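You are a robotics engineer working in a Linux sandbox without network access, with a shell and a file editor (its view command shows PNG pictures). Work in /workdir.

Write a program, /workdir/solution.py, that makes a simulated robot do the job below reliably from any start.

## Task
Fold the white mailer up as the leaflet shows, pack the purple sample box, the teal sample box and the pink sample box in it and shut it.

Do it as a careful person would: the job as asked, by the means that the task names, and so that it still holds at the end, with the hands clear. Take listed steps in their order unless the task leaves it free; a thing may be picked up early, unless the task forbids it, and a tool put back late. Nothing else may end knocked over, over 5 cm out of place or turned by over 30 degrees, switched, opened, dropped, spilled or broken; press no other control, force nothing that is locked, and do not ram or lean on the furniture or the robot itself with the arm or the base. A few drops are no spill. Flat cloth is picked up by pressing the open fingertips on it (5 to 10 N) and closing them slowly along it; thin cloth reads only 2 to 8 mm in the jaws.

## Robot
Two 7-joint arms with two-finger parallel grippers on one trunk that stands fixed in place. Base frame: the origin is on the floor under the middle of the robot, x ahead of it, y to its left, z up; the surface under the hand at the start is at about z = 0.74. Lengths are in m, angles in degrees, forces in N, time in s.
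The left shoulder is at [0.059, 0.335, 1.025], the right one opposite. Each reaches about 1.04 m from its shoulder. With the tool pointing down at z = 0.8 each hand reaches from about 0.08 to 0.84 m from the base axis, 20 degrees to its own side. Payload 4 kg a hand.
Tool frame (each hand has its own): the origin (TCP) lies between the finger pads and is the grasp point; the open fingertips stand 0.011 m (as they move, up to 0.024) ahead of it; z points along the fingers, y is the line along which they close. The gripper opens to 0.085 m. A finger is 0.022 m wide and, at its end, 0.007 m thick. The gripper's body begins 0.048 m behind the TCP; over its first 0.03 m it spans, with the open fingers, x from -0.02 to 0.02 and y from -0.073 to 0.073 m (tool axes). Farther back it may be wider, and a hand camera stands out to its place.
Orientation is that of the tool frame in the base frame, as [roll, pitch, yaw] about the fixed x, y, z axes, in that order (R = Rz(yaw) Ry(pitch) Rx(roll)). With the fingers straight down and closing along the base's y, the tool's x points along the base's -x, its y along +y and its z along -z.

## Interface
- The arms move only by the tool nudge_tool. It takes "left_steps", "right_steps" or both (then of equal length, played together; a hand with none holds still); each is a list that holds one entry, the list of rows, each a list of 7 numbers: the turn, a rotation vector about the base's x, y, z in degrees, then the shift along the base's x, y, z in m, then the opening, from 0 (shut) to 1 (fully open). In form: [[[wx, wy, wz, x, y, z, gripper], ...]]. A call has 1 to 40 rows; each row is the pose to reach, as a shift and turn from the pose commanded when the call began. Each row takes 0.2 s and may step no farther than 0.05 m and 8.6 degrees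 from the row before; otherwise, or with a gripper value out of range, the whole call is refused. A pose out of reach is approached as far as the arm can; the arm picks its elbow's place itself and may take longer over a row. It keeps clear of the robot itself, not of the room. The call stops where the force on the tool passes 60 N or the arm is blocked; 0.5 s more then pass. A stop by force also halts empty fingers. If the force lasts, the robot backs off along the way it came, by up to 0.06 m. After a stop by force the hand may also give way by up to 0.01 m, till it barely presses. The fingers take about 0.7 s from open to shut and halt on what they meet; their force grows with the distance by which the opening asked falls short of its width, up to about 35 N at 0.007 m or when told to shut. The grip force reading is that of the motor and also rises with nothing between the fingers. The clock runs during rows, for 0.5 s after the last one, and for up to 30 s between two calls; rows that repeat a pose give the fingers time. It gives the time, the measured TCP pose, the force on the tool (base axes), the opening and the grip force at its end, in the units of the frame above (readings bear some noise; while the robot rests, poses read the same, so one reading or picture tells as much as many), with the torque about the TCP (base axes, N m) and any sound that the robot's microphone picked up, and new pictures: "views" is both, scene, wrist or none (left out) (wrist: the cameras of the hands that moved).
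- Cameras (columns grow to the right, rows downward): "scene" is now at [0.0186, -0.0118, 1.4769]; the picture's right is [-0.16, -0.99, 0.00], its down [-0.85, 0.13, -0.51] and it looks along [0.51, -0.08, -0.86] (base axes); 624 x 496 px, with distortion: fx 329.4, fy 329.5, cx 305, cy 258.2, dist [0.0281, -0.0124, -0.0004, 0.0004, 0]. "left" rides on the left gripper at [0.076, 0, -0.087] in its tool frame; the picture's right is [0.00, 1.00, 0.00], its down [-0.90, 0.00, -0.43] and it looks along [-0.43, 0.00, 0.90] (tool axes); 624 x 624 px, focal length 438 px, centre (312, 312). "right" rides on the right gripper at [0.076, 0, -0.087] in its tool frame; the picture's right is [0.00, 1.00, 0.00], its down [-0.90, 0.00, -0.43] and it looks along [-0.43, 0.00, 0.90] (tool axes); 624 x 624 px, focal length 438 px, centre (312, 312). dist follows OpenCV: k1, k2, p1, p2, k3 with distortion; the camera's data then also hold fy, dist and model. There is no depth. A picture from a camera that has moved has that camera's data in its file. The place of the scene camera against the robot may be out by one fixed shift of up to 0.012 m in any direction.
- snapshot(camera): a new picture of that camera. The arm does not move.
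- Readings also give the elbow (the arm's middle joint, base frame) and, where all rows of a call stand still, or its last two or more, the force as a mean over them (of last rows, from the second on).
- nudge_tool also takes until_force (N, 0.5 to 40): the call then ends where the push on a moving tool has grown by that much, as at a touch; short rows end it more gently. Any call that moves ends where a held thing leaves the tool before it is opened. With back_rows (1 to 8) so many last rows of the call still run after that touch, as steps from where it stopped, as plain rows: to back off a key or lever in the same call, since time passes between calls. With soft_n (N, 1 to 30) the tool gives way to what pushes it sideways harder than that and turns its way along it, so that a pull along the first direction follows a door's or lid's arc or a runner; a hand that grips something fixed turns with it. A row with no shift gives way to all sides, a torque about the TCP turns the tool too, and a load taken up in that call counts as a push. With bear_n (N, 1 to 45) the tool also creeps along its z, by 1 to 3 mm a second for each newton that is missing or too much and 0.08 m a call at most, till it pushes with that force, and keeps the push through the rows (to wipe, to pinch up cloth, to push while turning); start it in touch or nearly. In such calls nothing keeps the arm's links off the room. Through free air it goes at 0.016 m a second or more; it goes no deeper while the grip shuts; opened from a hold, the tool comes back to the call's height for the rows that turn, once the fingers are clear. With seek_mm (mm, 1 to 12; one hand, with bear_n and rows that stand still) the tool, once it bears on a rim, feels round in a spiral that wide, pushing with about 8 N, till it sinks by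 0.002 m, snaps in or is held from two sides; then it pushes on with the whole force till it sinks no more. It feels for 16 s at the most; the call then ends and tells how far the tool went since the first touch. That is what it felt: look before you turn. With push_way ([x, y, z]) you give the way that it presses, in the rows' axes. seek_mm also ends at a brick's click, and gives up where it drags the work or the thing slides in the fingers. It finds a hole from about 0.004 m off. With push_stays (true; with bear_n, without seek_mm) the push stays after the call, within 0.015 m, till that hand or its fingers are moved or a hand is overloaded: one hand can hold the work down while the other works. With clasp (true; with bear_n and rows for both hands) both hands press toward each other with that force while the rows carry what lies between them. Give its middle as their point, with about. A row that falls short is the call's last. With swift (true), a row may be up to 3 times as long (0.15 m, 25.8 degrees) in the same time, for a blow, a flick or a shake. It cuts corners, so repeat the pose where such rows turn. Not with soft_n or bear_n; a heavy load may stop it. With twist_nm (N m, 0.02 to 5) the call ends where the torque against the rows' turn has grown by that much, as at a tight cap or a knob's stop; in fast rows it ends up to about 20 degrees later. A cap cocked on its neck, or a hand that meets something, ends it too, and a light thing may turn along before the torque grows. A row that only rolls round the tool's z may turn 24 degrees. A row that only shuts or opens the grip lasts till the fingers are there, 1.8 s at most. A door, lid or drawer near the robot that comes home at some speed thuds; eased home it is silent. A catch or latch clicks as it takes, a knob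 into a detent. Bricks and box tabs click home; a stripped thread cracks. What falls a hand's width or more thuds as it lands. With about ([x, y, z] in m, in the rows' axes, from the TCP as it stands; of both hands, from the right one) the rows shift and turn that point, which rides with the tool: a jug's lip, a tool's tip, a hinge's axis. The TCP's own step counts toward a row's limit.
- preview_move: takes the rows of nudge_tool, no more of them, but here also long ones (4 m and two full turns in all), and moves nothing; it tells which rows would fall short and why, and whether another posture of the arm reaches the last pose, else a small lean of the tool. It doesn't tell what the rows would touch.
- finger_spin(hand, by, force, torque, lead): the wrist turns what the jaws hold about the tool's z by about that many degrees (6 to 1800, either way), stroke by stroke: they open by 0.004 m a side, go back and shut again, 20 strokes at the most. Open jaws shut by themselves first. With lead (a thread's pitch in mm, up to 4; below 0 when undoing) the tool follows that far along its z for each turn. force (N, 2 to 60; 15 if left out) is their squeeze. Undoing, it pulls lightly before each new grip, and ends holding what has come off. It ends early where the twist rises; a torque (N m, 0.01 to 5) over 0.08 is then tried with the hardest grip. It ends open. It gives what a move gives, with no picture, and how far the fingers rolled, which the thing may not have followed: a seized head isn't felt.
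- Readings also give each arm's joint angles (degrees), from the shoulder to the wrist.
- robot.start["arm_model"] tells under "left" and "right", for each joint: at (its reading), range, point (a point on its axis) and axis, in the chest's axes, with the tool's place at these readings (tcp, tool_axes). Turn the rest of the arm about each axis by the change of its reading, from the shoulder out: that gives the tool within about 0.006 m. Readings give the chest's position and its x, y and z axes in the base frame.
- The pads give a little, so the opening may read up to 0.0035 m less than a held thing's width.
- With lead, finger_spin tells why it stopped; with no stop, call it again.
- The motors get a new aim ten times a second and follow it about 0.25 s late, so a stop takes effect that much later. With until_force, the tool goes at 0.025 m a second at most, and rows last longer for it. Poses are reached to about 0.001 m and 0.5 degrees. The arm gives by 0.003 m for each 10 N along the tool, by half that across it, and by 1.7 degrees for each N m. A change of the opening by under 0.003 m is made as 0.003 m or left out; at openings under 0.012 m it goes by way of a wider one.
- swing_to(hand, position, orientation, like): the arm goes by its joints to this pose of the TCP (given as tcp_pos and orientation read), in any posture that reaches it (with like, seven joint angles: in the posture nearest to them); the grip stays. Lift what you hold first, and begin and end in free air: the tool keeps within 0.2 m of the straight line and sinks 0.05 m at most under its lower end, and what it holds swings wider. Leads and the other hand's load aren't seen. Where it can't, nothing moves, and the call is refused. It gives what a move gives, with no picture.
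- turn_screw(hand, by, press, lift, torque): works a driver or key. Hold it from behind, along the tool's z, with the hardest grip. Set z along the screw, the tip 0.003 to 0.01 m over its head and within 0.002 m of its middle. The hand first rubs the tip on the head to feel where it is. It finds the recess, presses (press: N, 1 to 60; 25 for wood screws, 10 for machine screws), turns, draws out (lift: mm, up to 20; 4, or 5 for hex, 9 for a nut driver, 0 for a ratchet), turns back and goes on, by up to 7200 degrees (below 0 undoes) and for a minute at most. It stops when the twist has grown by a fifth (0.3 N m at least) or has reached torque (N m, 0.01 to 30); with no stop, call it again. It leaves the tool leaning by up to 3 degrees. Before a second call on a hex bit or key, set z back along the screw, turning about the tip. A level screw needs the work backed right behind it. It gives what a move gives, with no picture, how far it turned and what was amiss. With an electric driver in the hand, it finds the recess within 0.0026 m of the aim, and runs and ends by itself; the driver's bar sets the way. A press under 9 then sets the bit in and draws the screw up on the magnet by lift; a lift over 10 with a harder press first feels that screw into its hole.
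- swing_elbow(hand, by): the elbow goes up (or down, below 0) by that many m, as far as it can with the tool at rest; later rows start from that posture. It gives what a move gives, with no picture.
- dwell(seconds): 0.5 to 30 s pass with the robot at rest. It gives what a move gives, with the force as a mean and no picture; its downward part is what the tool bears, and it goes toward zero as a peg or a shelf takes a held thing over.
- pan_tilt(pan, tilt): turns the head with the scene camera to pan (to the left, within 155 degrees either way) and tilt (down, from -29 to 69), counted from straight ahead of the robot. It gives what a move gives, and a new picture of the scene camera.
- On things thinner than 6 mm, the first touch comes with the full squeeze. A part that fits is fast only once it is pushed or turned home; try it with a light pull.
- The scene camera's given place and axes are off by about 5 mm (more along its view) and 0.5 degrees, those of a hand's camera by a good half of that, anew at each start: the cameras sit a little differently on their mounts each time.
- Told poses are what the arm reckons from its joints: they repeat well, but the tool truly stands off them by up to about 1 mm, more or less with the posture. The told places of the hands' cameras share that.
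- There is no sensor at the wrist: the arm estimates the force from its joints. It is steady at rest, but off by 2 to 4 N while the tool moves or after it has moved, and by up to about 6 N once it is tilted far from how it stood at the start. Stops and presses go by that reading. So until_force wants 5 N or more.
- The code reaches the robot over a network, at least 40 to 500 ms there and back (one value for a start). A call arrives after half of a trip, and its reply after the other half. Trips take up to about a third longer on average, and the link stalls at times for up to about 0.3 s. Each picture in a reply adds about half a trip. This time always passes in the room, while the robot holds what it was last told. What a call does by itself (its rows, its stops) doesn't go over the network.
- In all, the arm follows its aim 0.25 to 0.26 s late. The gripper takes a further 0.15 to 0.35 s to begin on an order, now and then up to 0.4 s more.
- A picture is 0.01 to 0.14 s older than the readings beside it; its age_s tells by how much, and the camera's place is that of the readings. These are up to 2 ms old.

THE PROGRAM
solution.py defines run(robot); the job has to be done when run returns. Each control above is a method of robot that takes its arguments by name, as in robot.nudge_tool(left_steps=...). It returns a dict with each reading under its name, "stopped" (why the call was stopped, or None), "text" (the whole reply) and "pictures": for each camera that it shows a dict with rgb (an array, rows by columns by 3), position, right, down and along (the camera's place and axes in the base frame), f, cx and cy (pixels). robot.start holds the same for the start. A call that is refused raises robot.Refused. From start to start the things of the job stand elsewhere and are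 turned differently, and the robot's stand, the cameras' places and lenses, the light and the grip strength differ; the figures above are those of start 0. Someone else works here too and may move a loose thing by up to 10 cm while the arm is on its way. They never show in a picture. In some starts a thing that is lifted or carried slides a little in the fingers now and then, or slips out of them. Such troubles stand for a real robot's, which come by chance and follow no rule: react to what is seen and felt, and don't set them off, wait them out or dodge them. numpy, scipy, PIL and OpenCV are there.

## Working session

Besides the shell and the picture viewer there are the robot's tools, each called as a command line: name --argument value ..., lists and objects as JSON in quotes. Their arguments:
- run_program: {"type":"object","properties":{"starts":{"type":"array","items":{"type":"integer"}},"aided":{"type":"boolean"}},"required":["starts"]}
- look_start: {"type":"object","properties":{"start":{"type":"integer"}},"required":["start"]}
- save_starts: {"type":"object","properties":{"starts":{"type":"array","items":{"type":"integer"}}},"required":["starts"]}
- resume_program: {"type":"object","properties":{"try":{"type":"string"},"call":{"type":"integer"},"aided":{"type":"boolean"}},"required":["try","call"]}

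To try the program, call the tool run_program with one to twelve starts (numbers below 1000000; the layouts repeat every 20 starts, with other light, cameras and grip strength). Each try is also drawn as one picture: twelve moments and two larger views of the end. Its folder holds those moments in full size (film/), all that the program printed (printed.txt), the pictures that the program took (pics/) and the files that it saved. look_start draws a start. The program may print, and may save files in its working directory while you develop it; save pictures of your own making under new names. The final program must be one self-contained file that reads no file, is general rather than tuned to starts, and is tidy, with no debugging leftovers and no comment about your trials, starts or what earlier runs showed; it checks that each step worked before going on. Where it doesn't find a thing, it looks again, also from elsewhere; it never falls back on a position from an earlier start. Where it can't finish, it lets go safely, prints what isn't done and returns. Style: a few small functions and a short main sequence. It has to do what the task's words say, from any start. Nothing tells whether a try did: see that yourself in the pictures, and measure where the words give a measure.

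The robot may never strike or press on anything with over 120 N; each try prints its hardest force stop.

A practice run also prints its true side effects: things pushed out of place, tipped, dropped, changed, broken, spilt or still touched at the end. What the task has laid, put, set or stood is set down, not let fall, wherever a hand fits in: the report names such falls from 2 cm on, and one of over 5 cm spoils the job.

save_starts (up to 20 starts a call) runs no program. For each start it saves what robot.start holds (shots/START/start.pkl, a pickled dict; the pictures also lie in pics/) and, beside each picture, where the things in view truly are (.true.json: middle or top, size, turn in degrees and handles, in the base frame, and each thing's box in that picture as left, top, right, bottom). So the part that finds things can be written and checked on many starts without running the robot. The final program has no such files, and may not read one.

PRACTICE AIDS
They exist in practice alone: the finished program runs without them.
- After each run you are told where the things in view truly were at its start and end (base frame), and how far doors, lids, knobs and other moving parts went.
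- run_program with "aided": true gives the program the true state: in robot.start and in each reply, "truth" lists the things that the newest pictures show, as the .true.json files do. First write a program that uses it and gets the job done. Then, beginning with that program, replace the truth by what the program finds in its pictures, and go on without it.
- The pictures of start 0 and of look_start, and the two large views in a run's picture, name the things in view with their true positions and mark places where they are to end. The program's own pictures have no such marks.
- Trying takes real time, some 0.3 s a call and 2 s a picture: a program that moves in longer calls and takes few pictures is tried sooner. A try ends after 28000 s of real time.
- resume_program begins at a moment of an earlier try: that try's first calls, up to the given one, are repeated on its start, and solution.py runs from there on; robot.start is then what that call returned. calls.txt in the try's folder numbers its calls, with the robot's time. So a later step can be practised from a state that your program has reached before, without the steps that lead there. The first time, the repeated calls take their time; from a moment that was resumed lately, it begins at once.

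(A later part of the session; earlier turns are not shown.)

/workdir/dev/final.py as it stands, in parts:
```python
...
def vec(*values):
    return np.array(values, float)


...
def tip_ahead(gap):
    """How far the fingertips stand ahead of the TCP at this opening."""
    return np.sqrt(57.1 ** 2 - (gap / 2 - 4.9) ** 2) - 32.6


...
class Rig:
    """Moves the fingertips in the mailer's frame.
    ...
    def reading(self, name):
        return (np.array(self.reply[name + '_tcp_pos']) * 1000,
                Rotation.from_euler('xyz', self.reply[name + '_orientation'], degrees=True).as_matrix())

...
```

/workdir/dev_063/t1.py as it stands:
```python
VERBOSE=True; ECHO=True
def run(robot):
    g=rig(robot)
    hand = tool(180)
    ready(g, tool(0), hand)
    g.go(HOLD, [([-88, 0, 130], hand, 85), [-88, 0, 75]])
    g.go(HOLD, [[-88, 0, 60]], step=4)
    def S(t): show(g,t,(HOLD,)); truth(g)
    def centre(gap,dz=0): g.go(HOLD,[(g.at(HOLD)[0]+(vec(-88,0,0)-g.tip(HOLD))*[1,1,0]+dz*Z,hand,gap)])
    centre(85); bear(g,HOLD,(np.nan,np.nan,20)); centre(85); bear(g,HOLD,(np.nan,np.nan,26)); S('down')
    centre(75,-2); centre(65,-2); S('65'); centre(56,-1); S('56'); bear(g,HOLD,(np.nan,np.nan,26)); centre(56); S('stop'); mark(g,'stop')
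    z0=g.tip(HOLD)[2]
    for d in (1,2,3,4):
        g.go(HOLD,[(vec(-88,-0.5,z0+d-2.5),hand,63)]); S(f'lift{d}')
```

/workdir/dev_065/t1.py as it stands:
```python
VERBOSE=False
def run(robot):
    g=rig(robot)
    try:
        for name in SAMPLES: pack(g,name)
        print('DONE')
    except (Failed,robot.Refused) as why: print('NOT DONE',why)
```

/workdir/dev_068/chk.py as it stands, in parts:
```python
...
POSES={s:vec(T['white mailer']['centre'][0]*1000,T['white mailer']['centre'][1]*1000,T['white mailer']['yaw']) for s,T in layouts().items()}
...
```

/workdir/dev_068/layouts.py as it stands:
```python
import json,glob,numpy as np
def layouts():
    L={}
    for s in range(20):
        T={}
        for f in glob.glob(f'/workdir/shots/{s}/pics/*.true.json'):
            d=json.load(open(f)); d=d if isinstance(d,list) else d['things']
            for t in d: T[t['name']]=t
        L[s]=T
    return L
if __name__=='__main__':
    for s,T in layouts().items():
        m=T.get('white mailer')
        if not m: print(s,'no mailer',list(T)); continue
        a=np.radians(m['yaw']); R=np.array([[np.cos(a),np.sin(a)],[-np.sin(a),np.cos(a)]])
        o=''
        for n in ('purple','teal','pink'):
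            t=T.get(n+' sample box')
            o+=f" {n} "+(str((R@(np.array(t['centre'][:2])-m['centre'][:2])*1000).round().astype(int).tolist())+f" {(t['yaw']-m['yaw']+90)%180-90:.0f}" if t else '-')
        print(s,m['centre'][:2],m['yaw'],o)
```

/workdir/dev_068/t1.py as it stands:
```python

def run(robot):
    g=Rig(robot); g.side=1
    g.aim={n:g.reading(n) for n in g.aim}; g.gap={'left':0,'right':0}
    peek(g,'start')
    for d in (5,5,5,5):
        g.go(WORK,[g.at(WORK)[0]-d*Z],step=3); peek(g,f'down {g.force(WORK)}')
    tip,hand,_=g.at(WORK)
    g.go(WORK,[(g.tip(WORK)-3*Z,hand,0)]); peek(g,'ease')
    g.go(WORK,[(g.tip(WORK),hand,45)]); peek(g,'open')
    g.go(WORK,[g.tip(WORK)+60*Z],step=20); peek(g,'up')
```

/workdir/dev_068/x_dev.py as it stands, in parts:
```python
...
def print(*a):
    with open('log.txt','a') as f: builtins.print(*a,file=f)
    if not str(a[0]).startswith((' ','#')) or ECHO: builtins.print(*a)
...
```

View /workdir/runs/078_start58/film.png

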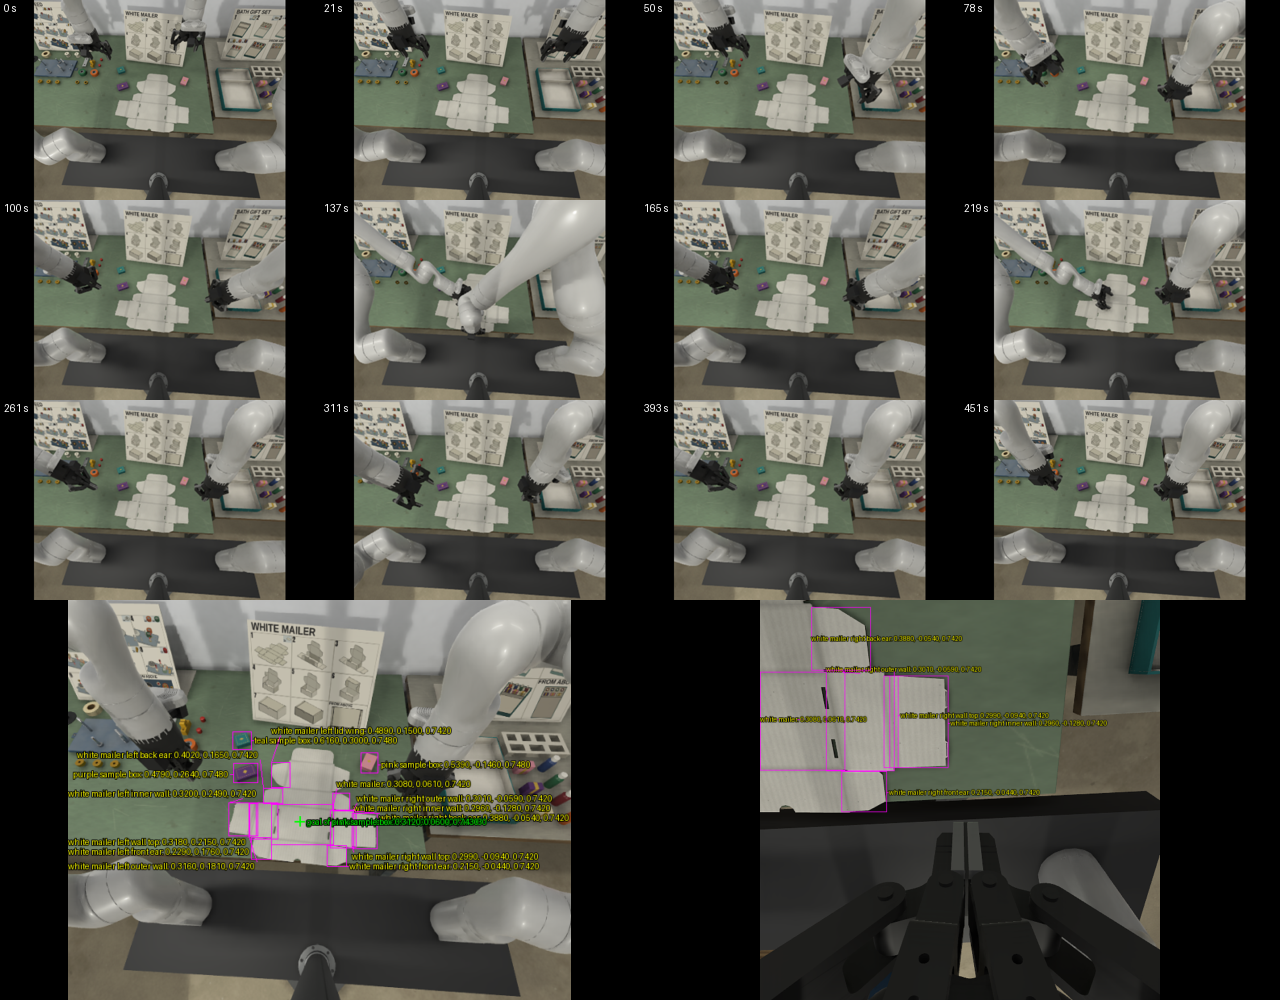

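```bash
cd /workdir; grep -h "would meet\|out of reach" runs/07[4-8]*/log.txt | cut -c1-200 | head -30; grep -n "^29[0-9] \|^30[0-9] \|^31[0-9] " runs/078_start47/moves.txt | cut -c1-150; cat dev/trace.py dev/t1.py dev/res dev/mk
```

```text
   ! 93 nudge_tool right hand out of reach, : row 13 (row 13: joint 6, 7 at its end (1 is at the shoulder); short by 0.022 m and 7.0 degrees)
   ! 11 nudge_tool right hand out of reach, : row 8 (row 8: the arm would meet the other arm; short by 0.007 m and 0.0 degrees)
   ! 95 nudge_tool left hand out of reach, : row 13 (row 13: joint 6, 7 at its end (1 is at the shoulder); short by 0.021 m and 7.0 degrees)
   ! 11 nudge_tool right hand out of reach, : row 8 (row 8: the arm would meet the other arm; short by 0.007 m and 0.0 degrees)
   ! 305 nudge_tool right hand out of reach, : row 3 (row 3: the arm would meet the other arm; short by 0.004 m and 3.0 degrees)
   ! 315 nudge_tool right hand out of reach, : row 1 (row 1: the arm would meet the other arm; short by 0.008 m and 0.0 degrees)
   ! 499 nudge_tool left hand out of reach, : row 4 (row 4: the arm would meet the robot's body; short by 0.016 m and 6.0 degrees)
   ! 42 nudge_tool right hand out of reach, : row 2 (row 2: the arm would meet the robot's body; short by 0.004 m and 0.0 degrees)
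   ! 63 nudge_tool right hand out of reach, : row 2 (row 2: the arm would meet the robot's body; short by 0.004 m and 0.0 degrees)
   ! 84 nudge_tool right hand out of reach, : row 2 (row 2: the arm would meet the robot's body; short by 0.004 m and 0.0 degrees)
   ! 105 nudge_tool right hand out of reach, : row 2 (row 2: the arm would meet the robot's body; short by 0.005 m and 0.0 degrees)
   ! 126 nudge_tool right hand out of reach, : row 2 (row 2: the arm would meet the robot's body; short by 0.004 m and 0.0 degrees)
104:295 [840] hold_back:10 L p[-86.2  25.   80.6] e[ 0.3  0.1 -0. ] F[2.2 0.3 0.2] g32
105:296 [843] hold_back:11 L p[-86.6  25.   45.5] e[-0.1  0.1 -0.1] F[ 0.6  0.6 -0.7] g3
106:297 [845] hold_back:14 L p[-86.5  15.4  36.1] e[-0.1  0.5 -0.1] F[2.1 0.6 1.2] g3
107:298 [846] bear:5 L p[-86.3  15.2  34.8] e[0.2 0.3 5.7] F[ 1.1 -3.  12.3] g3
108:299 [847] bear:5 L p[-86.3  15.2  34.7] e[0.2 0.3 7.7] F[ 0.6 -3.8 17.3] g3
109:300 [848] hold_back:18 L p[-86.3  17.2  36.7] e[0.1 0.1 0.8] F[ 0.7 -0.3  0.3] g3
110:301 [849] hold_back:19 L p[-86.1  17.   36.7] e[ 0.5  0.  -0.3] F[ 0.7 -0.5 -0.5] g3
111:302 [854] roll_over:3 R p[103.9 -19.   61.1] e[-0.3  0.1 -0.2] F[2.1 1.1 0.2] g56
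112:303 [856] roll_over:4 R p[ 64.6 -19.7  64.6] e[ 0.1 -0.4  0. ] F[ 4.2 -0.2  0.4] g49
113:304 [863] roll_over:5 R p[ 67.3 -19.3  41.5] e[-1.3  0.4  2.8] F[0.5 0.7 3.3] g34
114:305 [865] roll_over:6 R p[ 67.9 -19.4  40. ] e[-17.1   0.6  10.4] F[0.6 0.7 2.4] g32
115:306 [866] pinch_wall:6 R p[ 71.4 -19.4  39.4] e[-13.6   0.6   9.8] F[ 6.6 -3.5  3.2] g16
116:307 [868] pinch_wall:13 R p[ 71.  -19.5  39.2] e[-14.    0.5   9.6] F[ 7.2 -1.8  3.8] g19
117:308 [869] pinch_wall:6 R p[ 71.5 -19.7  39.2] e[-13.5   0.3   9.6] F[ 8.5 -3.4  4.8] g16
118:309 [871] pinch_wall:13 R p[ 71.6 -19.5  39.1] e[-13.4   0.5   9.5] F[ 7.4 -1.9  3.2] g18
119:310 [872] pinch_wall:6 R p[ 71.3 -19.6  39.1] e[-13.7   0.4   9.5] F[ 8.8 -2.5  2.9] g16
120:311 [874] pinch_wall:13 R p[ 71.  -19.4  39.2] e[-14.    0.6   9.6] F[ 7.6 -2.4  2.6] g19
121:312 [875] pinch_wall:6 R p[ 71.7 -19.6  39.3] e[-13.3   0.4   9.7] F[ 7.4 -2.2  2.6] g16
122:313 [877] pinch_wall:13 R p[ 71.2 -19.6  39.1] e[-13.8   0.4   9.5] F[ 7.9 -1.9  2.9] g18
123:314 [878] pinch_wall:14 R p[ 67.1 -18.1  37.1] e[-17.9   1.9  10.5] F[-0.6  0.9  1.4] g45
124:315 [879] pinch_wall:15 R p[ 67.7 -19.1  44.5] e[-17.3   0.9 -45.1] F[-0.8 -0.7  0.2] g45
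125:316 [882] seat_tabs:1 R p[68.1 -9.8 37.1] e[-13.9   0.2 -32.9] F[15.8 -8.6 31.2] g29
126:317 [884] seat_tabs:2 R p[67.6 -6.8 31.1] e[-14.4   3.2 -20.9] F[ 21.1 -13.3  52.9] g31
127:318 [885] seat_tabs:3 R p[ 70.  -11.7  50.4] e[-12.   -1.7 -49.6] F[ 6.7 -6.2 -4.1] g28

TRACED=('hold_back','reach_ridge','flatten_ridge','roll_over','pinch_wall','seat_tabs','right_front')
_go2=Rig.go
def peek(g,tag):
    T={}
    for cam in ('scene',g.name(HOLD)):
        g.robot.snapshot(camera=cam); T.update({t['name']:t for t in g.robot.last.get('truth') or []})
    new,B=parse(T); s='right' if g.side==1 else 'left'
    d=np.r_[rot(Z,-g.pose[2])[:2,:2]@(new-g.pose)[:2],(new-g.pose)[2]] if new is not None else ''
    builtins.print(f"{tag:16s}",g.robot.n,d,' '.join(f"{abbr(n)}={B[n]:.0f}" for n in ('front','back',s+' front ear',s+' back ear',s+' outer',s+' top',s+' inner') if n in B),f"z{g.tip(WORK)[2]:.1f} g{g.opening(WORK):.0f} c{g.clicks}")
def go2(g,role,points,step=40):
    f=sys._getframe(1); who=f.f_code.co_name
    _go2(g,role,points,step)
    if who in TRACED: peek(g,f"{who}:{f.f_lineno-f.f_code.co_firstlineno}")
Rig.go=go2

def run(robot):
    g=Rig(robot); g.side=1
    g.aim={n:g.reading(n) for n in g.aim}; g.gap={'left':70,'right':0}
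    peek(g,'start')
    ear,needed,keys=EAR_STROKES[2]
    hands = [leaning(*key[2:]) for key in keys]
    path = [(vec(*key[:2], CARD + 4 + resting(hand)), hand) for key, hand in zip(keys, hands)]
    park(g, WORK, tool(keys[0][2]))
    g.go(WORK, [(path[0][0] - 130 * hands[0][:, 2], hands[0]), path[0][0] - 25 * hands[0][:, 2]])
    for k,p in zip(keys,path):
        g.go(WORK,[p],step=7); peek(g,f'{k[:2]} {g.force(WORK)}')
#!/bin/sh
# dev/res RUNDIR TAG [N]: embed the state saved at that mark
cd /workdir; grep "^$2 $3" runs/$1/states.txt | tail -1 | awk '{print "STATE=\"" $3 "\""}' > dev/state.py; grep "^$2 $3" runs/$1/states.txt | tail -1 | cut -d' ' -f1,2
#!/bin/sh
cd /workdir; cat dev/a_model.py dev/b_rig.py dev/v_sight.py dev/w_samples.py dev/c_steps.py dev/d_close.py > dev/final.py
if [ "$1" = final ]; then cp dev/final.py solution.py; else cat dev/final.py dev/x_dev.py dev/state.py "$@" > solution.py; fi; python3 -c "import solution"
```

```bash
cd /workdir; cat runs/078_start47/log.txt | cut -c1-260; grep -n "^49[0-9] \|^50[0-9] " runs/078_start47/moves.txt | cut -c1-150
```

```text
## survey 33 102s cpu4 q0.76/0.84/0.93/0.83/0.92/0.89/0.89 [332.7  96.8 -98.4]    
## raise_front1 55 167s cpu4 q0.89 [332.   97.4 -98.2] front=53   
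   ! 70 nudge_tool stopped in row 2 (left hand): LEFT; RESET
## push_front1 76 219s cpu4 q0.90 [335.3  97.  -97.5] front=87 RFE=-14 LFE=-13   
## lift_back1 97 292s cpu6 q0.95 [336.2  97.9 -96.2] back=37   
   ! 110 nudge_tool stopped in row 3 (left hand): LEFT; RESET
## push_back1 116 347s cpu6 q0.90 [336.   97.7 -96.2] back=76   
   ! 144 nudge_tool stopped in row 3 (right hand): LEFT; RESET
## fold_ears-1 150 448s cpu10 q0.89 [336.7  97.6 -96.3] front=82 back=58 LFE=89 LBE=80   
   ! 178 nudge_tool stopped in row 2 (left hand): LEFT; RESET
## fold_ears1 184 560s cpu7 q0.88 [337.3  97.5 -96.2] RFE=88 RBE=81   
   ! 197 nudge_tool stopped in row 2 (left hand): LEFT; RESET
## right_back1 204 609s cpu4 q0.88 [337.2  97.5 -96.2] back=77   
   ! 219 nudge_tool stopped in row 3 (left hand): LEFT; RESET
## right_front1 225 656s cpu3 q0.86 [337.3  97.3 -96.2] front=88   
## raise_side1 249 714s cpu4 q0.84 [335.9  97.  -96.4] RO=49 RI=31   
## roll_side1 290 815s cpu12 q0.87 [345.2  94.2 -91.2] RFE=72 RT=57 RI=48   
   ! 305 nudge_tool right hand out of reach, : row 3 (row 3: the arm would meet the other arm; short by 0.004 m and 3.0 degrees)
   ! 315 nudge_tool right hand out of reach, : row 1 (row 1: the arm would meet the other arm; short by 0.008 m and 0.0 degrees)
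## roll_side1 328 906s cpu12 q0.83 [337.4 102.3 -96.8] RFE=87 RT=64   
   ! 344 nudge_tool heard: click, click
## roll_side1 359 991s cpu12 q0.88 [358.6  94.  -84.9] back=90 RBE=90 RO=90 RT=93 RI=86   
## raise_side-1 383 1058s cpu4 q0.82 [358.2  94.  -84.5] LBE=85 LO=49 LI=27   
   ! 407 nudge_tool heard: click, click
## roll_side-1 421 1147s cpu12 q0.77 [358.   94.9 -84.6] LBE=90 LO=90 LT=93 LI=86   
    seen 429 (array([146.9, 188.2,  -0. ]), -2)
    seen 429 (array([146.9, 188.2,  -0. ]), -2)
    seen 436 (array([146.7, 188.4,  -0. ]), 178)
    seen 438 (array([146.9, 188.5,  -0. ]), -2)
    seen 440 (array([146.3, 188.2,  -0. ]), -2)
    in hand 442 [-0.  -0.6  4. ]
    in hand 446 [-0.   0.9  4.1]
## pack_purple-1 464 1242s cpu1 q0.77 [357.8  94.9 -84.7]  pu  
    seen 472 (array([301.1, 193.9,  -0. ]), 93)
    seen 472 (array([301.1, 193.9,  -0. ]), 93)
    seen 479 (array([300.9, 193.7,  -0. ]), 3)
    seen 481 (array([301.1, 194. ,  -0. ]), 93)
    seen 483 (array([300.8, 194.8,   0. ]), 3)
    in hand 485 [-0.  -2.7  4.8]
    in hand 489 [-0.  -3.4  5.7]
   ! 499 nudge_tool left hand out of reach, : row 4 (row 4: the arm would meet the robot's body; short by 0.016 m and 6.0 degrees)
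## pack_teal-1 507 1336s cpu1 q0.77 [357.8  94.9 -84.6]  pute  
    seen 515 (array([-236.6,   56.5,   -0. ]), 87)
    seen 515 (array([236.6,  56.5,  -0. ]), 93)
    seen 522 (array([236.4,  56.2,  -0. ]), 93)
    seen 524 (array([236.3,  55.8,  -0. ]), 93)
    seen 526 (array([236.5,  55.7,  -0. ]), 93)
    in hand 528 [-0.   0.7 -0.2]
    in hand 532 [-0.   0.  -0.7]
## pack_pink1 550 1430s cpu1 q0.77 [357.9  94.9 -84.7]  pipute  
## fold_wing-1 568 1478s cpu3 q0.75 [358.4  96.8 -84.4] LW=100 pipute  
## fold_wing1 586 1524s cpu3 q0.74 [360.2  91.6 -84.1] RW=96 pipute  
   ! 601 nudge_tool stopped in row 2 (right hand): LEFT; RESET
## crease_flap-1 607 1580s cpu5 q0.75 [360.8  92.7 -84.2] lid=5 tuck=60 pipute  
## crease_lid-1 625 1633s cpu3 q0.85 [359.2  93.4 -83.9] lid=52 RW=101   
## tuck_in-1 643 1679s cpu4 q0.73 [360.7  95.7 -84.4] lid=71 tuck=104   
## press_lid-1 659 1722s cpu5 q0.82 [359.9  95.8 -84.3] lid=84 tuck=90  SHUT 
The mailer is folded, packed and shut.
204:490 [1310] carry:15 L p[-30.6  20.4  33.9] e[ 0.8 -0.6 -0.7] F[-0.5  0.3  0.5] g49
205:491 [1311] let_down:5 L p[-31.2  20.7  30.4] e[ 0.2 -0.3 -0.2] F[-0.8  0.9 -0.4] g49
206:492 [1312] let_down:5 L p[-31.5  20.6  26.9] e[-0.1 -0.4  0.3] F[-1.  -0.6 -0.6] g49
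207:493 [1312] let_down:5 L p[-31.   20.9  22.3] e[ 0.5 -0.1 -0.3] F[-1.5 -0.7 -1.4] g49
208:494 [1313] let_down:5 L p[-31.4  20.9  18.8] e[ 0.  -0.1  0.2] F[-1.1 -0.4 -0.6] g49
209:495 [1314] let_down:5 L p[-31.2  20.9  14.7] e[ 0.3 -0.1  0.1] F[-1.2  1.   0.3] g49
210:496 [1316] let_down:7 L p[-32.2  20.4  14.5] e[ 0.2 -0.6 -0.1] F[-0.8 -0.1  0. ] g56
211:497 [1317] let_down:8 L p[-26.8  15.8  33.7] e[ 0.6 -0.1  0.2] F[-1.   0.4 -1.4] g56
212:498 [1318] let_down:9 L p[-14.6   0.1  90.8] e[ 0.7 -0.2  0.6] F[-0.5  0.5 -1.9] g56
213:499 [1320] pack:12 L p[ 24.8 -30.  162.1] e[-75.2   0.  -37.9] F[-0.4 -1.8 -0.9] g56
```

```bash
cd /workdir; dev/py <<'EOF'
from chk import POSES
import numpy as np
for i,p in (POSES.items() if isinstance(POSES,dict) else enumerate(POSES)):
    p=np.array(p); a=np.radians(p[2]); R=np.array([[np.cos(a),-np.sin(a)],[np.sin(a),np.cos(a)]])
    print(i,p.round(0),'pry tip', (p[:2]+R@(30,-137)).round(0),(p[:2]+R@(-30,-137)).round(0),'side',(p[:2]+R@(238,-12)).round(0),(p[:2]+R@(-238,-12)).round(0),'ear',(p[:2]+R@(128,-102)).round(0),(p[:2]+R@(-128,-102)).round(0))
EOF
cat > dev/t1.py <<'EOF'

def run(robot):
    g=Rig(robot); g.side=1
    g.aim={n:g.reading(n) for n in g.aim}; g.gap={'left':85,'right':0}
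    p0=g.aim['right'][0]
    print(p0, g.reply['right_joint angles'])
    for y in (-150,-50,40,130):
        for x in (150,165,175,185,195,210):
            ok=[]
            for z in (25,15,10,6,3,0,-3):
                d=(vec(x,y,740+z+tip_ahead(0))-p0)/1000
                r=robot.preview_move(right_steps=[[[0,0,0,d[0],d[1],0.05,0],[0,0,0,*d,0]]])
                ok.append('X' if 'body' in r['text'] else 'o' if 'other arm' in r['text'] else '?' if 'short' in r['text'] and 'row' in r['text'] else '.')
            print('y',y,'x',x,''.join(ok))
    print('T',r['text'][:400])
    r=robot.nudge_tool(right_steps=[[[0,0,0,0,0,-0.004,0],[0,0,0,0,0,-0.008,0],[0,0,0,0.005,0,-0.008,0],[0,0,0,0.01,0,0.01,0]]])
    print('T',r['text'], r['stopped'], list(r))
EOF
dev/res 078_start58 survey; dev/mk dev/t1.py
```

```text
0 [ 348.   -3. -114.] pry tip [211.  25.] [235.  80.] side [ 240. -216.] [434. 219.] ear [203. -78.] [307. 155.]
1 [356. -96. -65.] pry tip [ 245. -181.] [ 219. -127.] side [ 446. -317.] [245. 115.] ear [ 318. -255.] [209. -23.]
2 [563.   8. -74.] pry tip [440. -59.] [423.  -1.] side [ 617. -224.] [486. 233.] ear [ 500. -143.] [430. 103.]
3 [409. -47. -96.] pry tip [270. -63.] [276.  -3.] side [ 372. -282.] [422. 191.] ear [ 294. -164.] [321.  91.]
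4 [350. -37. -66.] pry tip [ 237. -120.] [213. -65.] side [ 436. -259.] [242. 176.] ear [ 309. -195.] [205.  38.]
5 [415. -44. -98.] pry tip [275. -55.] [284.   5.] side [ 370. -278.] [436. 193.] ear [ 296. -157.] [332.  97.]
6 [336. -92. -73.] pry tip [ 214. -161.] [ 196. -103.] side [ 394. -323.] [255. 132.] ear [ 276. -244.] [201.   1.]
7 [333.  95. -98.] pry tip [193.  84.] [202. 144.] side [ 288. -139.] [354. 332.] ear [214. -18.] [250. 236.]
8 [331. -73. -77.] pry tip [ 204. -133.] [191. -75.] side [ 373. -308.] [266. 156.] ear [ 260. -221.] [203.  29.]
9 [320.  41. -96.] pry tip [181.  25.] [187.  85.] side [ 283. -194.] [333. 279.] ear [205. -76.] [232. 179.]
10 [385. -58. -66.] pry tip [ 272. -141.] [248. -86.] side [ 471. -280.] [277. 155.] ear [ 344. -216.] [240.  17.]
11 [ 472. -162.  -71.] pry tip [ 352. -235.] [ 333. -178.] side [ 538. -391.] [383.  59.] ear [ 417. -316.] [334. -74.]
12 [410. 168. -69.] pry tip [293.  91.] [271. 147.] side [484. -58.] [314. 386.] ear [361.  12.] [269. 251.]
13 [ 433.   80. -118.] pry tip [298. 118.] [326. 171.] side [ 311. -125.] [534. 296.] ear [283.  15.] [403. 241.]
14 [ 486.   56. -102.] pry tip [346.  55.] [358. 114.] side [ 425. -174.] [524. 291.] ear [360. -48.] [413. 202.]
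15 [419. 101. -80.] pry tip [289.  48.] [279. 107.] side [ 449. -135.] [366. 333.] ear [341. -43.] [296. 209.]
16 [325.  30. -89.] pry tip [189.  -2.] [187.  58.] side [ 317. -208.] [309. 268.] ear [ 225. -100.] [221. 156.]
17 [375.  71. -85.] pry tip [241.  29.] [236.  89.] side [ 384. -167.] [342. 307.] ear [285. -65.] [262. 190.]
18 [312.  56. -94.] pry tip [173.  36.] [177.  95.] side [ 283. -181.] [317. 294.] ear [201. -65.] [219. 191.]
19 [503.  64. -90.] pry tip [366.  34.] [366.  94.] side [ 491. -174.] [491. 302.] ear [401. -64.] [401. 192.]
survey 33
```

resume_program --try "078_start58" --call 41

```text
start 58: the program ran to its end; ended at 182 s after 169 calls; force stops 0; side effects: mailer is still touched; mailer back is still touched; picture: runs/079_start58/film.png
truly, at the start (base frame, m): white mailer middle [0.312, 0.056, 0.741], turned -94.0 degrees; purple sample box middle [0.479, 0.264, 0.748], turned 115.0 degrees; white mailer inside top [0.316, 0.056, 0.743], turned -94.0 degrees; teal sample box middle [0.616, 0.3, 0.748], turned -155.0 degrees; pink sample box middle [0.539, -0.146, 0.748], turned -22.0 degrees; white mailer right lid wing middle [0.479, -0.057, 0.741], turned to 0.0 degrees (shut 90.0, open 0.0); pinch roller middle [0.58, 0.48, 0.751], turned -90.0 degrees; white mailer left lid wing middle [0.493, 0.143, 0.741], turned to 0.0 degrees (shut 90.0, open 0.0); white mailer left back ear middle [0.406, 0.16, 0.741], turned to 0.0 degrees (shut 90.0, open 0.0); white mailer left inner wall middle [0.325, 0.245, 0.741], turned to 0.0 degrees (shut 90.0, open 0.0); roller bush middle [0.5, 0.52, 0.745], turned -90.0 degrees; white mailer tuck flap middle [0.568, 0.038, 0.741], turned to -0.0 degrees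 (shut 90.0, open 0.0); white mailer right back ear middle [0.39, -0.06, 0.741], turned to 0.0 degrees (shut 90.0, open 0.0); white mailer lid middle [0.486, 0.043, 0.741], turned to -0.0 degrees (shut 90.0, open 0.0); white mailer left wall top middle [0.323, 0.211, 0.741], turned to 0.0 degrees (shut 90.0, open 0.0); post cap middle [0.655, 0.465, 0.748], turned 90.0 degrees
truly, at the end (base frame, m): white mailer middle [0.311, 0.056, 0.741], turned -94.0 degrees; purple sample box middle [0.479, 0.264, 0.748], turned 115.0 degrees; teal sample box middle [0.616, 0.3, 0.748], turned -155.0 degrees; white mailer back wall middle [0.399, 0.05, 0.741], turned to -0.0 degrees (shut 90.0, open 0.0); white mailer front wall middle [0.224, 0.062, 0.741], turned to 0.0 degrees (shut 90.0, open 0.0); white mailer left back ear middle [0.406, 0.159, 0.742], turned to 0.1 degrees (shut 90.0, open 0.0); white mailer right front ear middle [0.217, -0.047, 0.742], turned to -0.0 degrees (shut 90.0, open 0.0); white mailer lid middle [0.485, 0.043, 0.741], turned to 0.1 degrees (shut 90.0, open 0.0); white mailer left outer wall middle [0.32, 0.176, 0.742], turned to 0.0 degrees (shut 90.0, open 0.0); white mailer left lid wing middle [0.493, 0.143, 0.742], turned to 0.2 degrees (shut 90.0, open 0.0); white mailer left front ear middle [0.233, 0.172, 0.742], turned to 0.0 degrees (shut 90.0, open 0.0); white mailer left wall top middle [0.323, 0.21, 0.742], turned to -0.0 degrees (shut 90.0, open 0.0); white mailer right outer wall middle [0.303, -0.064, 0.741], turned to 0.0 degrees (shut 90.0, open 0.0); white mailer left inner wall middle [0.325, 0.245, 0.742], turned to -0.0 degrees (shut 90.0, open 0.0); white mailer right wall top middle [0.3, -0.098, 0.742], turned to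 -0.0 degrees (shut 90.0, open 0.0); white mailer tuck flap middle [0.568, 0.037, 0.742], turned to -0.0 degrees (shut 90.0, open 0.0)
truly, parts that move: white mailer right lid wing turns from 90 (shut) to 0 (open) degrees: 0 at the start, 0 to 0.1 on the way, 0.1 at the end; white mailer left lid wing turns from 90 (shut) to 0 (open) degrees: 0 at the start, 0 to 0.2 on the way, 0.2 at the end; white mailer left back ear turns from 90 (shut) to 0 (open) degrees: 0 at the start, 0 to 0.1 on the way, 0.1 at the end; white mailer left inner wall turns from 90 (shut) to 0 (open) degrees: 0 at the start, 0 to 0 on the way, -0 at the end; white mailer tuck flap turns from 90 (shut) to 0 (open) degrees: -0 at the start, -0 to -0 on the way, -0 at the end; white mailer right back ear turns from 90 (shut) to 0 (open) degrees: 0 at the start, 0 to 0.1 on the way, 0.1 at the end; white mailer lid turns from 90 (shut) to 0 (open) degrees: -0 at the start, -0 to 0.1 on the way, 0.1 at the end; white mailer left wall top turns from 90 (shut) to 0 (open) degrees: 0 at the start, 0 to 0 on the way, -0 at the end
[173.   37.6 771.9] [54.2, 39.7, -26.2, 117.1, 33.5, 30.8, -108.9]
y -150 x 150 ???????
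y -150 x 165 ???????
y -150 x 175 ???????
y -150 x 185 .??????
y -150 x 195 .......
y -150 x 210 .......
y -50 x 150 .....XX
y -50 x 165 .....XX
y -50 x 175 ......X
y -50 x 185 .......
y -50 x 195 .......
y -50 x 210 .......
y 40 x 150 .....XX
y 40 x 165 .....XX
y 40 x 175 .......
y 40 x 185 .......
y 40 x 195 .......
y 40 x 210 .......
y 130 x 150 .....XX
y 130 x 165 .....XX
y 130 x 175 .......
y 130 x 185 .......
y 130 x 195 .......
y 130 x 210 .......
T every row is in reach
T clock: 182.3
left_tcp_pos: [0.3764, 0.0705, 0.7576]
left_orientation: [-179.8, -40.8, -94.5]
left_wrist_force: [2.6, 1.1, 41.4]
left_ft_torque: [0.07, 0.37, 0.12]
left_finger_gap: 0.0861
left_finger_force: 1.7
left_joint angles: [-22.1, 61.1, -45.7, 126.5, -47.5, 2.7, 137.6]
left_elbow: [0.3961, 0.475, 1.2321]
right_tcp_pos: [0.1732, 0.0378, 0.768]
right_orientation: [179.8, 0.0, -4.2]
right_wrist_force: [-1.4, 1.1, -1.6]
right_ft_torque: [-0.24, -0.24, -0.04]
right_finger_gap: 0.0
right_finger_force: 28.2
right_joint angles: [54.6, 40.2, -25.7, 117.2, 33.8, 30.2, -109.2]
right_elbow: [0.221, -0.1139, 1.3479]
right hand out of reach, approached as far as the arm can: row 2 (row 2: the arm would meet the robot's body; short by 0.004 m and 0.0 degrees)
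right joints allow a turn about the tool's z of: [140.0, -320.0]
chest position: [-0.0003, -0.0002, 1.025]
chest axes: [[1.0, 0.0, 0.0004], [0.0, 1.0, 0.0001], [-0.0004, -0.0001, 1.0]]
head pan, tilt: [2.7, 64.5] None ['stopped', 'text', 'clock', 'left_tcp_pos', 'left_orientation', 'left_wrist_force', 'left_ft_torque', 'left_finger_gap', 'left_finger_force', 'left_joint angles', 'left_elbow', 'right_tcp_pos', 'right_orientation', 'right_wrist_force', 'right_ft_torque', 'right_finger_gap', 'right_finger_force', 'right_joint angles', 'right_elbow', 'right hand out of reach, approached as far as the arm can', "right joints allow a turn about the tool's z of", 'chest position', 'chest axes', 'head pan, tilt', 'pictures']
```

```bash
cd /workdir; awk '$1>=250 && $1<=292' runs/078_start47/moves.txt | cut -c1-130; echo; awk '$1>=329 && $1<=410' runs/078_start47/moves.txt | cut -c1-130; ls runs | grep "start7$\|start27$"; dev/dg 07[0-3] 06
```

```text
254 [735] hold_back:10 L p[-86.4  25.7  80.7] e[ 0.   0.1 -0.3] F[ 1.3  1.  -0.3] g32
255 [738] hold_back:11 L p[-86.6  25.9  46. ] e[-0.1  0.3 -0. ] F[ 2.   2.4 -0.2] g3
256 [740] hold_back:14 L p[-86.9  14.7  36. ] e[-0.5 -0.3 -0.3] F[1.5 0.4 1.5] g3
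257 [741] bear:5 L p[-86.2  14.5  34.1] e[ 0.3 -0.4  4.8] F[ 1.2 -3.4 15.5] g3
258 [742] hold_back:18 L p[-86.6  16.7  34.8] e[-0.1 -0.4 -0.5] F[0.9 0.  0.1] g3
259 [743] hold_back:19 L p[-86.1  17.2  37.6] e[ 0.1 -0.3 -0.2] F[ 0.6  0.4 -0.5] g3
260 [747] crease_ridge:6 R p[ 91.7 -11.7  81.6] e[-0.3  0.3  0.1] F[3.5 0.4 2.4] g0
261 [751] crease_ridge:7 R p[ 78.9 -10.2  64.7] e[ 2.4  1.8 14.5] F[13.3 -1.8 33.9] g0
262 [752] bear:5 R p[ 78.7 -10.2  64.6] e[ 2.2  1.8 16.2] F[13.8 -2.1 35.6] g0
264 [759] crease_ridge:10 R p[138.6 -12.8 125. ] e[-1.4 -0.8  0. ] F[0.3 0.6 0.7] g0
265 [765] roll_over:3 R p[103.1 -19.9  61.5] e[-1.  -0.8  0.2] F[2.9 1.8 0.7] g56
266 [768] roll_over:4 R p[ 65.6 -20.9  63.9] e[ 1.1 -1.6 -0.6] F[ 5.6 -0.2  3.8] g46
267 [772] roll_over:5 R p[ 67.6 -19.9  39.5] e[-0.9 -0.3  0.8] F[1.5 0.4 4.3] g35
268 [775] roll_over:6 R p[ 79.6 -19.9  32.4] e[-5.4  0.1  2.8] F[-6.8  3.2  5.1] g20
269 [776] pinch_wall:6 R p[ 79.7 -20.   32.6] e[-5.3  0.   3. ] F[-6.5  3.3  5.3] g20
270 [778] pinch_wall:13 R p[ 80.1 -19.8  33.1] e[-4.9  0.2  3.5] F[-5.3  3.   7.5] g19
271 [779] pinch_wall:6 R p[ 80.4 -19.9  33.3] e[-4.6  0.1  3.7] F[-4.2  3.7  8.3] g18
272 [782] pinch_wall:13 R p[ 82.7 -19.5  30. ] e[-2.4  0.5  0.4] F[-1.7  2.4  1.5] g19
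273 [783] pinch_wall:6 R p[ 82.7 -20.3  30.5] e[-2.3 -0.3  0.9] F[-2.7  2.2  3.7] g17
274 [785] pinch_wall:13 R p[ 83.6 -20.1  29.4] e[-1.4 -0.1 -0.2] F[-0.6  0.7  0.8] g19
275 [786] pinch_wall:6 R p[ 83.4 -21.1  30.2] e[-1.6 -1.1  0.6] F[-0.4 -0.7  3. ] g15
276 [788] pinch_wall:13 R p[ 84.2 -21.1  29.6] e[-0.8 -1.1  0. ] F[ 1.3 -2.2  1.4] g18
277 [789] pinch_wall:14 R p[ 83.4 -20.1  26.7] e[-1.6 -0.1  0.1] F[-2.5  1.2  0.7] g45
278 [790] pinch_wall:15 R p[ 83.2 -19.9  90.7] e[-1.8  0.1  1.1] F[0.9 0.4 0.9] g45
279 [792] seat_tabs:1 R p[ 80.5 -10.   69.8] e[-1.5 -0.  -0.2] F[-0.2  0.8  1.8] g0
280 [794] seat_tabs:2 R p[78.1 -8.5 66.7] e[-3.9  1.5 14.7] F[ 5.1 -0.4 30.6] g0
281 [795] seat_tabs:3 R p[ 80.7 -10.3  99.8] e[-1.3 -0.3 -0.2] F[-0.7  1.   0.3] g0

333 [934] hold_back:10 L p[-85.8  25.5  81.2] e[0.7 0.1 0.3] F[ 1.4 -0.8 -1. ] g32
334 [937] hold_back:11 L p[-85.4  25.1  46.2] e[ 1.  -0.3  0.3] F[0.6 0.2 0.1] g3
335 [939] hold_back:14 L p[-86.6  14.3  36.4] e[-0.1 -0.6  0.2] F[ 0.5 -0.1 -0.1] g3
336 [940] bear:5 L p[-85.8  13.9  34.8] e[ 0.6 -1.   6.3] F[ 0.5 -3.7 18.4] g3
337 [941] hold_back:18 L p[-85.8  16.9  35.6] e[ 0.6 -0.2 -0.4] F[-0.2 -0.4 -0.8] g3
338 [942] hold_back:19 L p[-86.3  16.9  39. ] e[ 0.8 -0.5  0.6] F[ 0.9 -0.1 -1. ] g3
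339 [948] roll_over:3 R p[104.  -18.8  61.8] e[-0.2  0.3  0.5] F[ 0.9 -0.6  0.6] g56
340 [950] roll_over:4 R p[ 65.6 -19.7  64.1] e[ 1.1 -0.4 -0.4] F[4.8 1.4 2.6] g47
341 [954] roll_over:5 R p[ 68.  -19.3  39.1] e[-0.6  0.4  0.5] F[1.2 0.7 3.1] g35
342 [958] roll_over:6 R p[ 82.6 -19.1  30.9] e[-2.4  0.9  1.3] F[-4.9  2.2  4.1] g15
343 [960] pinch_wall:6 R p[ 83.9 -19.5  31.3] e[-1.1  0.5  1.7] F[-3.   1.8  5.7] g10
344 [961] pinch_wall:10 R p[ 83.8 -18.2  28.7] e[-1.2  1.8 11.1] F[ 2.1  1.3 24.7] g10
345 [962] pinch_wall:11 R p[ 83.7 -18.5  28.7] e[-1.3  1.5  3.1] F[-1.9  2.1  7.6] g10
346 [965] pinch_wall:14 R p[ 84.7 -19.8  26.7] e[-0.3  0.2  0.1] F[-0.4  0.3  1. ] g46
347 [966] pinch_wall:15 R p[ 85.5 -19.9  89.6] e[ 0.5  0.1 -0. ] F[-0.7  0.5 -0.5] g46
348 [968] seat_tabs:1 R p[81.5 -9.4 70.3] e[-0.5  0.6  0.3] F[0.  0.8 2.5] g0
349 [970] seat_tabs:2 R p[81.1 -9.5 52.5] e[-0.9  0.5  0.5] F[-1.1  1.9  3.1] g0
350 [971] seat_tabs:3 R p[ 82.1 -10.2 100.2] e[ 0.1 -0.2  0.2] F[0.  0.6 1. ] g0
364 [1014] pin:3 R p[-45.1  -9.3  11.4] e[-0.1  0.7 -0.5] F[-0.7  1.9  2.7] g0
365 [1016] pin:4 R p[-45.1  -9.1   3.8] e[-0.1  0.9 12.9] F[-7.6 -4.6 28. ] g0
366 [1017] bear:5 R p[-45.1  -9.1   3.7] e[ 0.7  3.2 19.1] F[-8.5 -3.4 40. ] g0
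367 [1018] bear:5 R p[-45.   -9.    3.8] e[ 2.1  5.  20.2] F[-7.2 -2.5 39.5] g0
368 [1020] pry:8 L p[238.6 -11.5   7.8] e[ 0.6  0.5 -0.2] F[-1.5  0.4 -0.5] g0
369 [1022] pry:10 L p[228.3 -12.3   0.3] e[ 9.3 -0.3  0.3] F[19.9  2.2  0. ] g0
370 [1027] pry:11 L p[190.6 -11.8  56. ] e[1.  0.2 0.1] F[ 1.1 -0.2  0.8] g0
371 [1028] pry:12 L p[241.2 -12.6   3. ] e[ 0.2 -0.6  0. ] F[-1.3  0.2  0. ] g0
372 [1032] pry:13 L p[201.7 -11.9  37.9] e[0.3 0.1 0.6] F[ 1.8 -0.4  0. ] g0
373 [1037] raise_side:5 L p[ 43.8 -11.7  95. ] e[0.1 0.3 0.2] F[ 0.1 -1.5  1.7] g0
375 [1043] raise_side:7 L p[190.  -12.7 110.3] e[ 0.  -0.7  0.3] F[-2.   0.4 -1.1] g0
388 [1074] pin:3 R p[-44.5  -9.8  11.5] e[ 0.5  0.2 -0.4] F[-0.9  0.1  1.4] g0
389 [1075] pin:4 R p[-44.4  -9.3   3.8] e[ 0.6  0.7 12.9] F[-5.8 -4.7 29. ] g0
390 [1076] bear:5 R p[-44.3  -9.1   3.7] e[ 0.6  3.2 18.7] F[-9.4 -3.1 40. ] g0
391 [1077] bear:5 R p[-44.3  -9.2   3.8] e[ 2.3  4.7 19.7] F[-7.3 -2.5 40.8] g0
392 [1082] crease_ridge:6 L p[ 92.7 -11.8  81.9] e[0.6 0.2 0.4] F[1.1 0.4 0.3] g0
393 [1085] crease_ridge:7 L p[ 78.7 -10.9  64.3] e[ 2.2  1.1 14.1] F[ 8.4 -3.7 36.7] g0
395 [1092] crease_ridge:10 L p[140.3 -11.3 125.1] e[0.3 0.7 0.1] F[ 0.1 -0.3 -1.1] g0
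396 [1098] roll_over:3 L p[104.1 -18.7  61.3] e[-0.   0.4 -0. ] F[ 0.  -1.2 -0.3] g56
397 [1100] roll_over:4 L p[ 65.2 -18.7  64.5] e[ 0.7  0.5 -0. ] F[ 0.2  0.3 -0.3] g48
398 [1104] roll_over:5 L p[ 70.3 -18.7  39.6] e[1.7 1.  1. ] F[3.9 2.  4.8] g36
399 [1108] roll_over:6 L p[ 79.1 -18.7  31.7] e[-5.9  1.3  2.1] F[-10.   -1.4   1.5] g21
400 [1108] pinch_wall:6 L p[ 79.3 -18.7  31.9] e[-5.8  1.3  2.3] F[-9.6 -1.1  1.6] g21
401 [1111] pinch_wall:13 L p[ 79.9 -18.4  32.6] e[-5.1  1.6  3. ] F[-7.9 -0.3  3.6] g20
402 [1112] pinch_wall:6 L p[ 80.8 -18.7  33. ] e[-4.2  1.3  3.4] F[-6.3 -0.2  4. ] g19
403 [1114] pinch_wall:13 L p[ 81.3 -19.5  30.1] e[-3.7  0.5  0.5] F[-7.7 -1.5  0.5] g18
404 [1116] pinch_wall:6 L p[ 82.8 -19.2  31. ] e[-2.2  0.8  1.4] F[-3.5 -1.7  2.8] g14
405 [1118] pinch_wall:13 L p[ 85.  -19.4  29.5] e[-0.   0.6 -0.1] F[-2.7 -1.2  0.5] g16
406 [1119] pinch_wall:6 L p[ 85.  -19.9  30.1] e[0.  0.1 0.5] F[-1.6 -3.1  2.4] g10
407 [1121] pinch_wall:10 L p[ 84.8 -19.4  26. ] e[-0.2  0.6  8.4] F[ 4.2 -2.7 23.2] g10
408 [1122] pinch_wall:11 L p[ 84.8 -19.4  26. ] e[-0.2  0.6  0.4] F[ 1.3  1.3 -0.4] g10
409 [1124] pinch_wall:14 L p[ 84.9 -19.6  26.6] e[-0.1  0.4 -0. ] F[ 0.4 -0.5 -0.7] g46
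410 [1126] pinch_wall:15 L p[ 85.7 -19.3  89.5] e[ 0.7  0.7 -0.1] F[-0.7  0.  -2. ] g46
068_start27
070_start28 qmin0.82 click@374; RETRY look1@306 (was front=85)Traceback (most recent call last):
  File "/workdir/dev/dg", line 7, in <module>
    for l in open(r+'/log.txt'):
             ~~~~^^^^^^^^^^^^^^
FileNotFoundError: [Errno 2] No such file or directory: '/workdir/runs/071_start24/log.txt'
```

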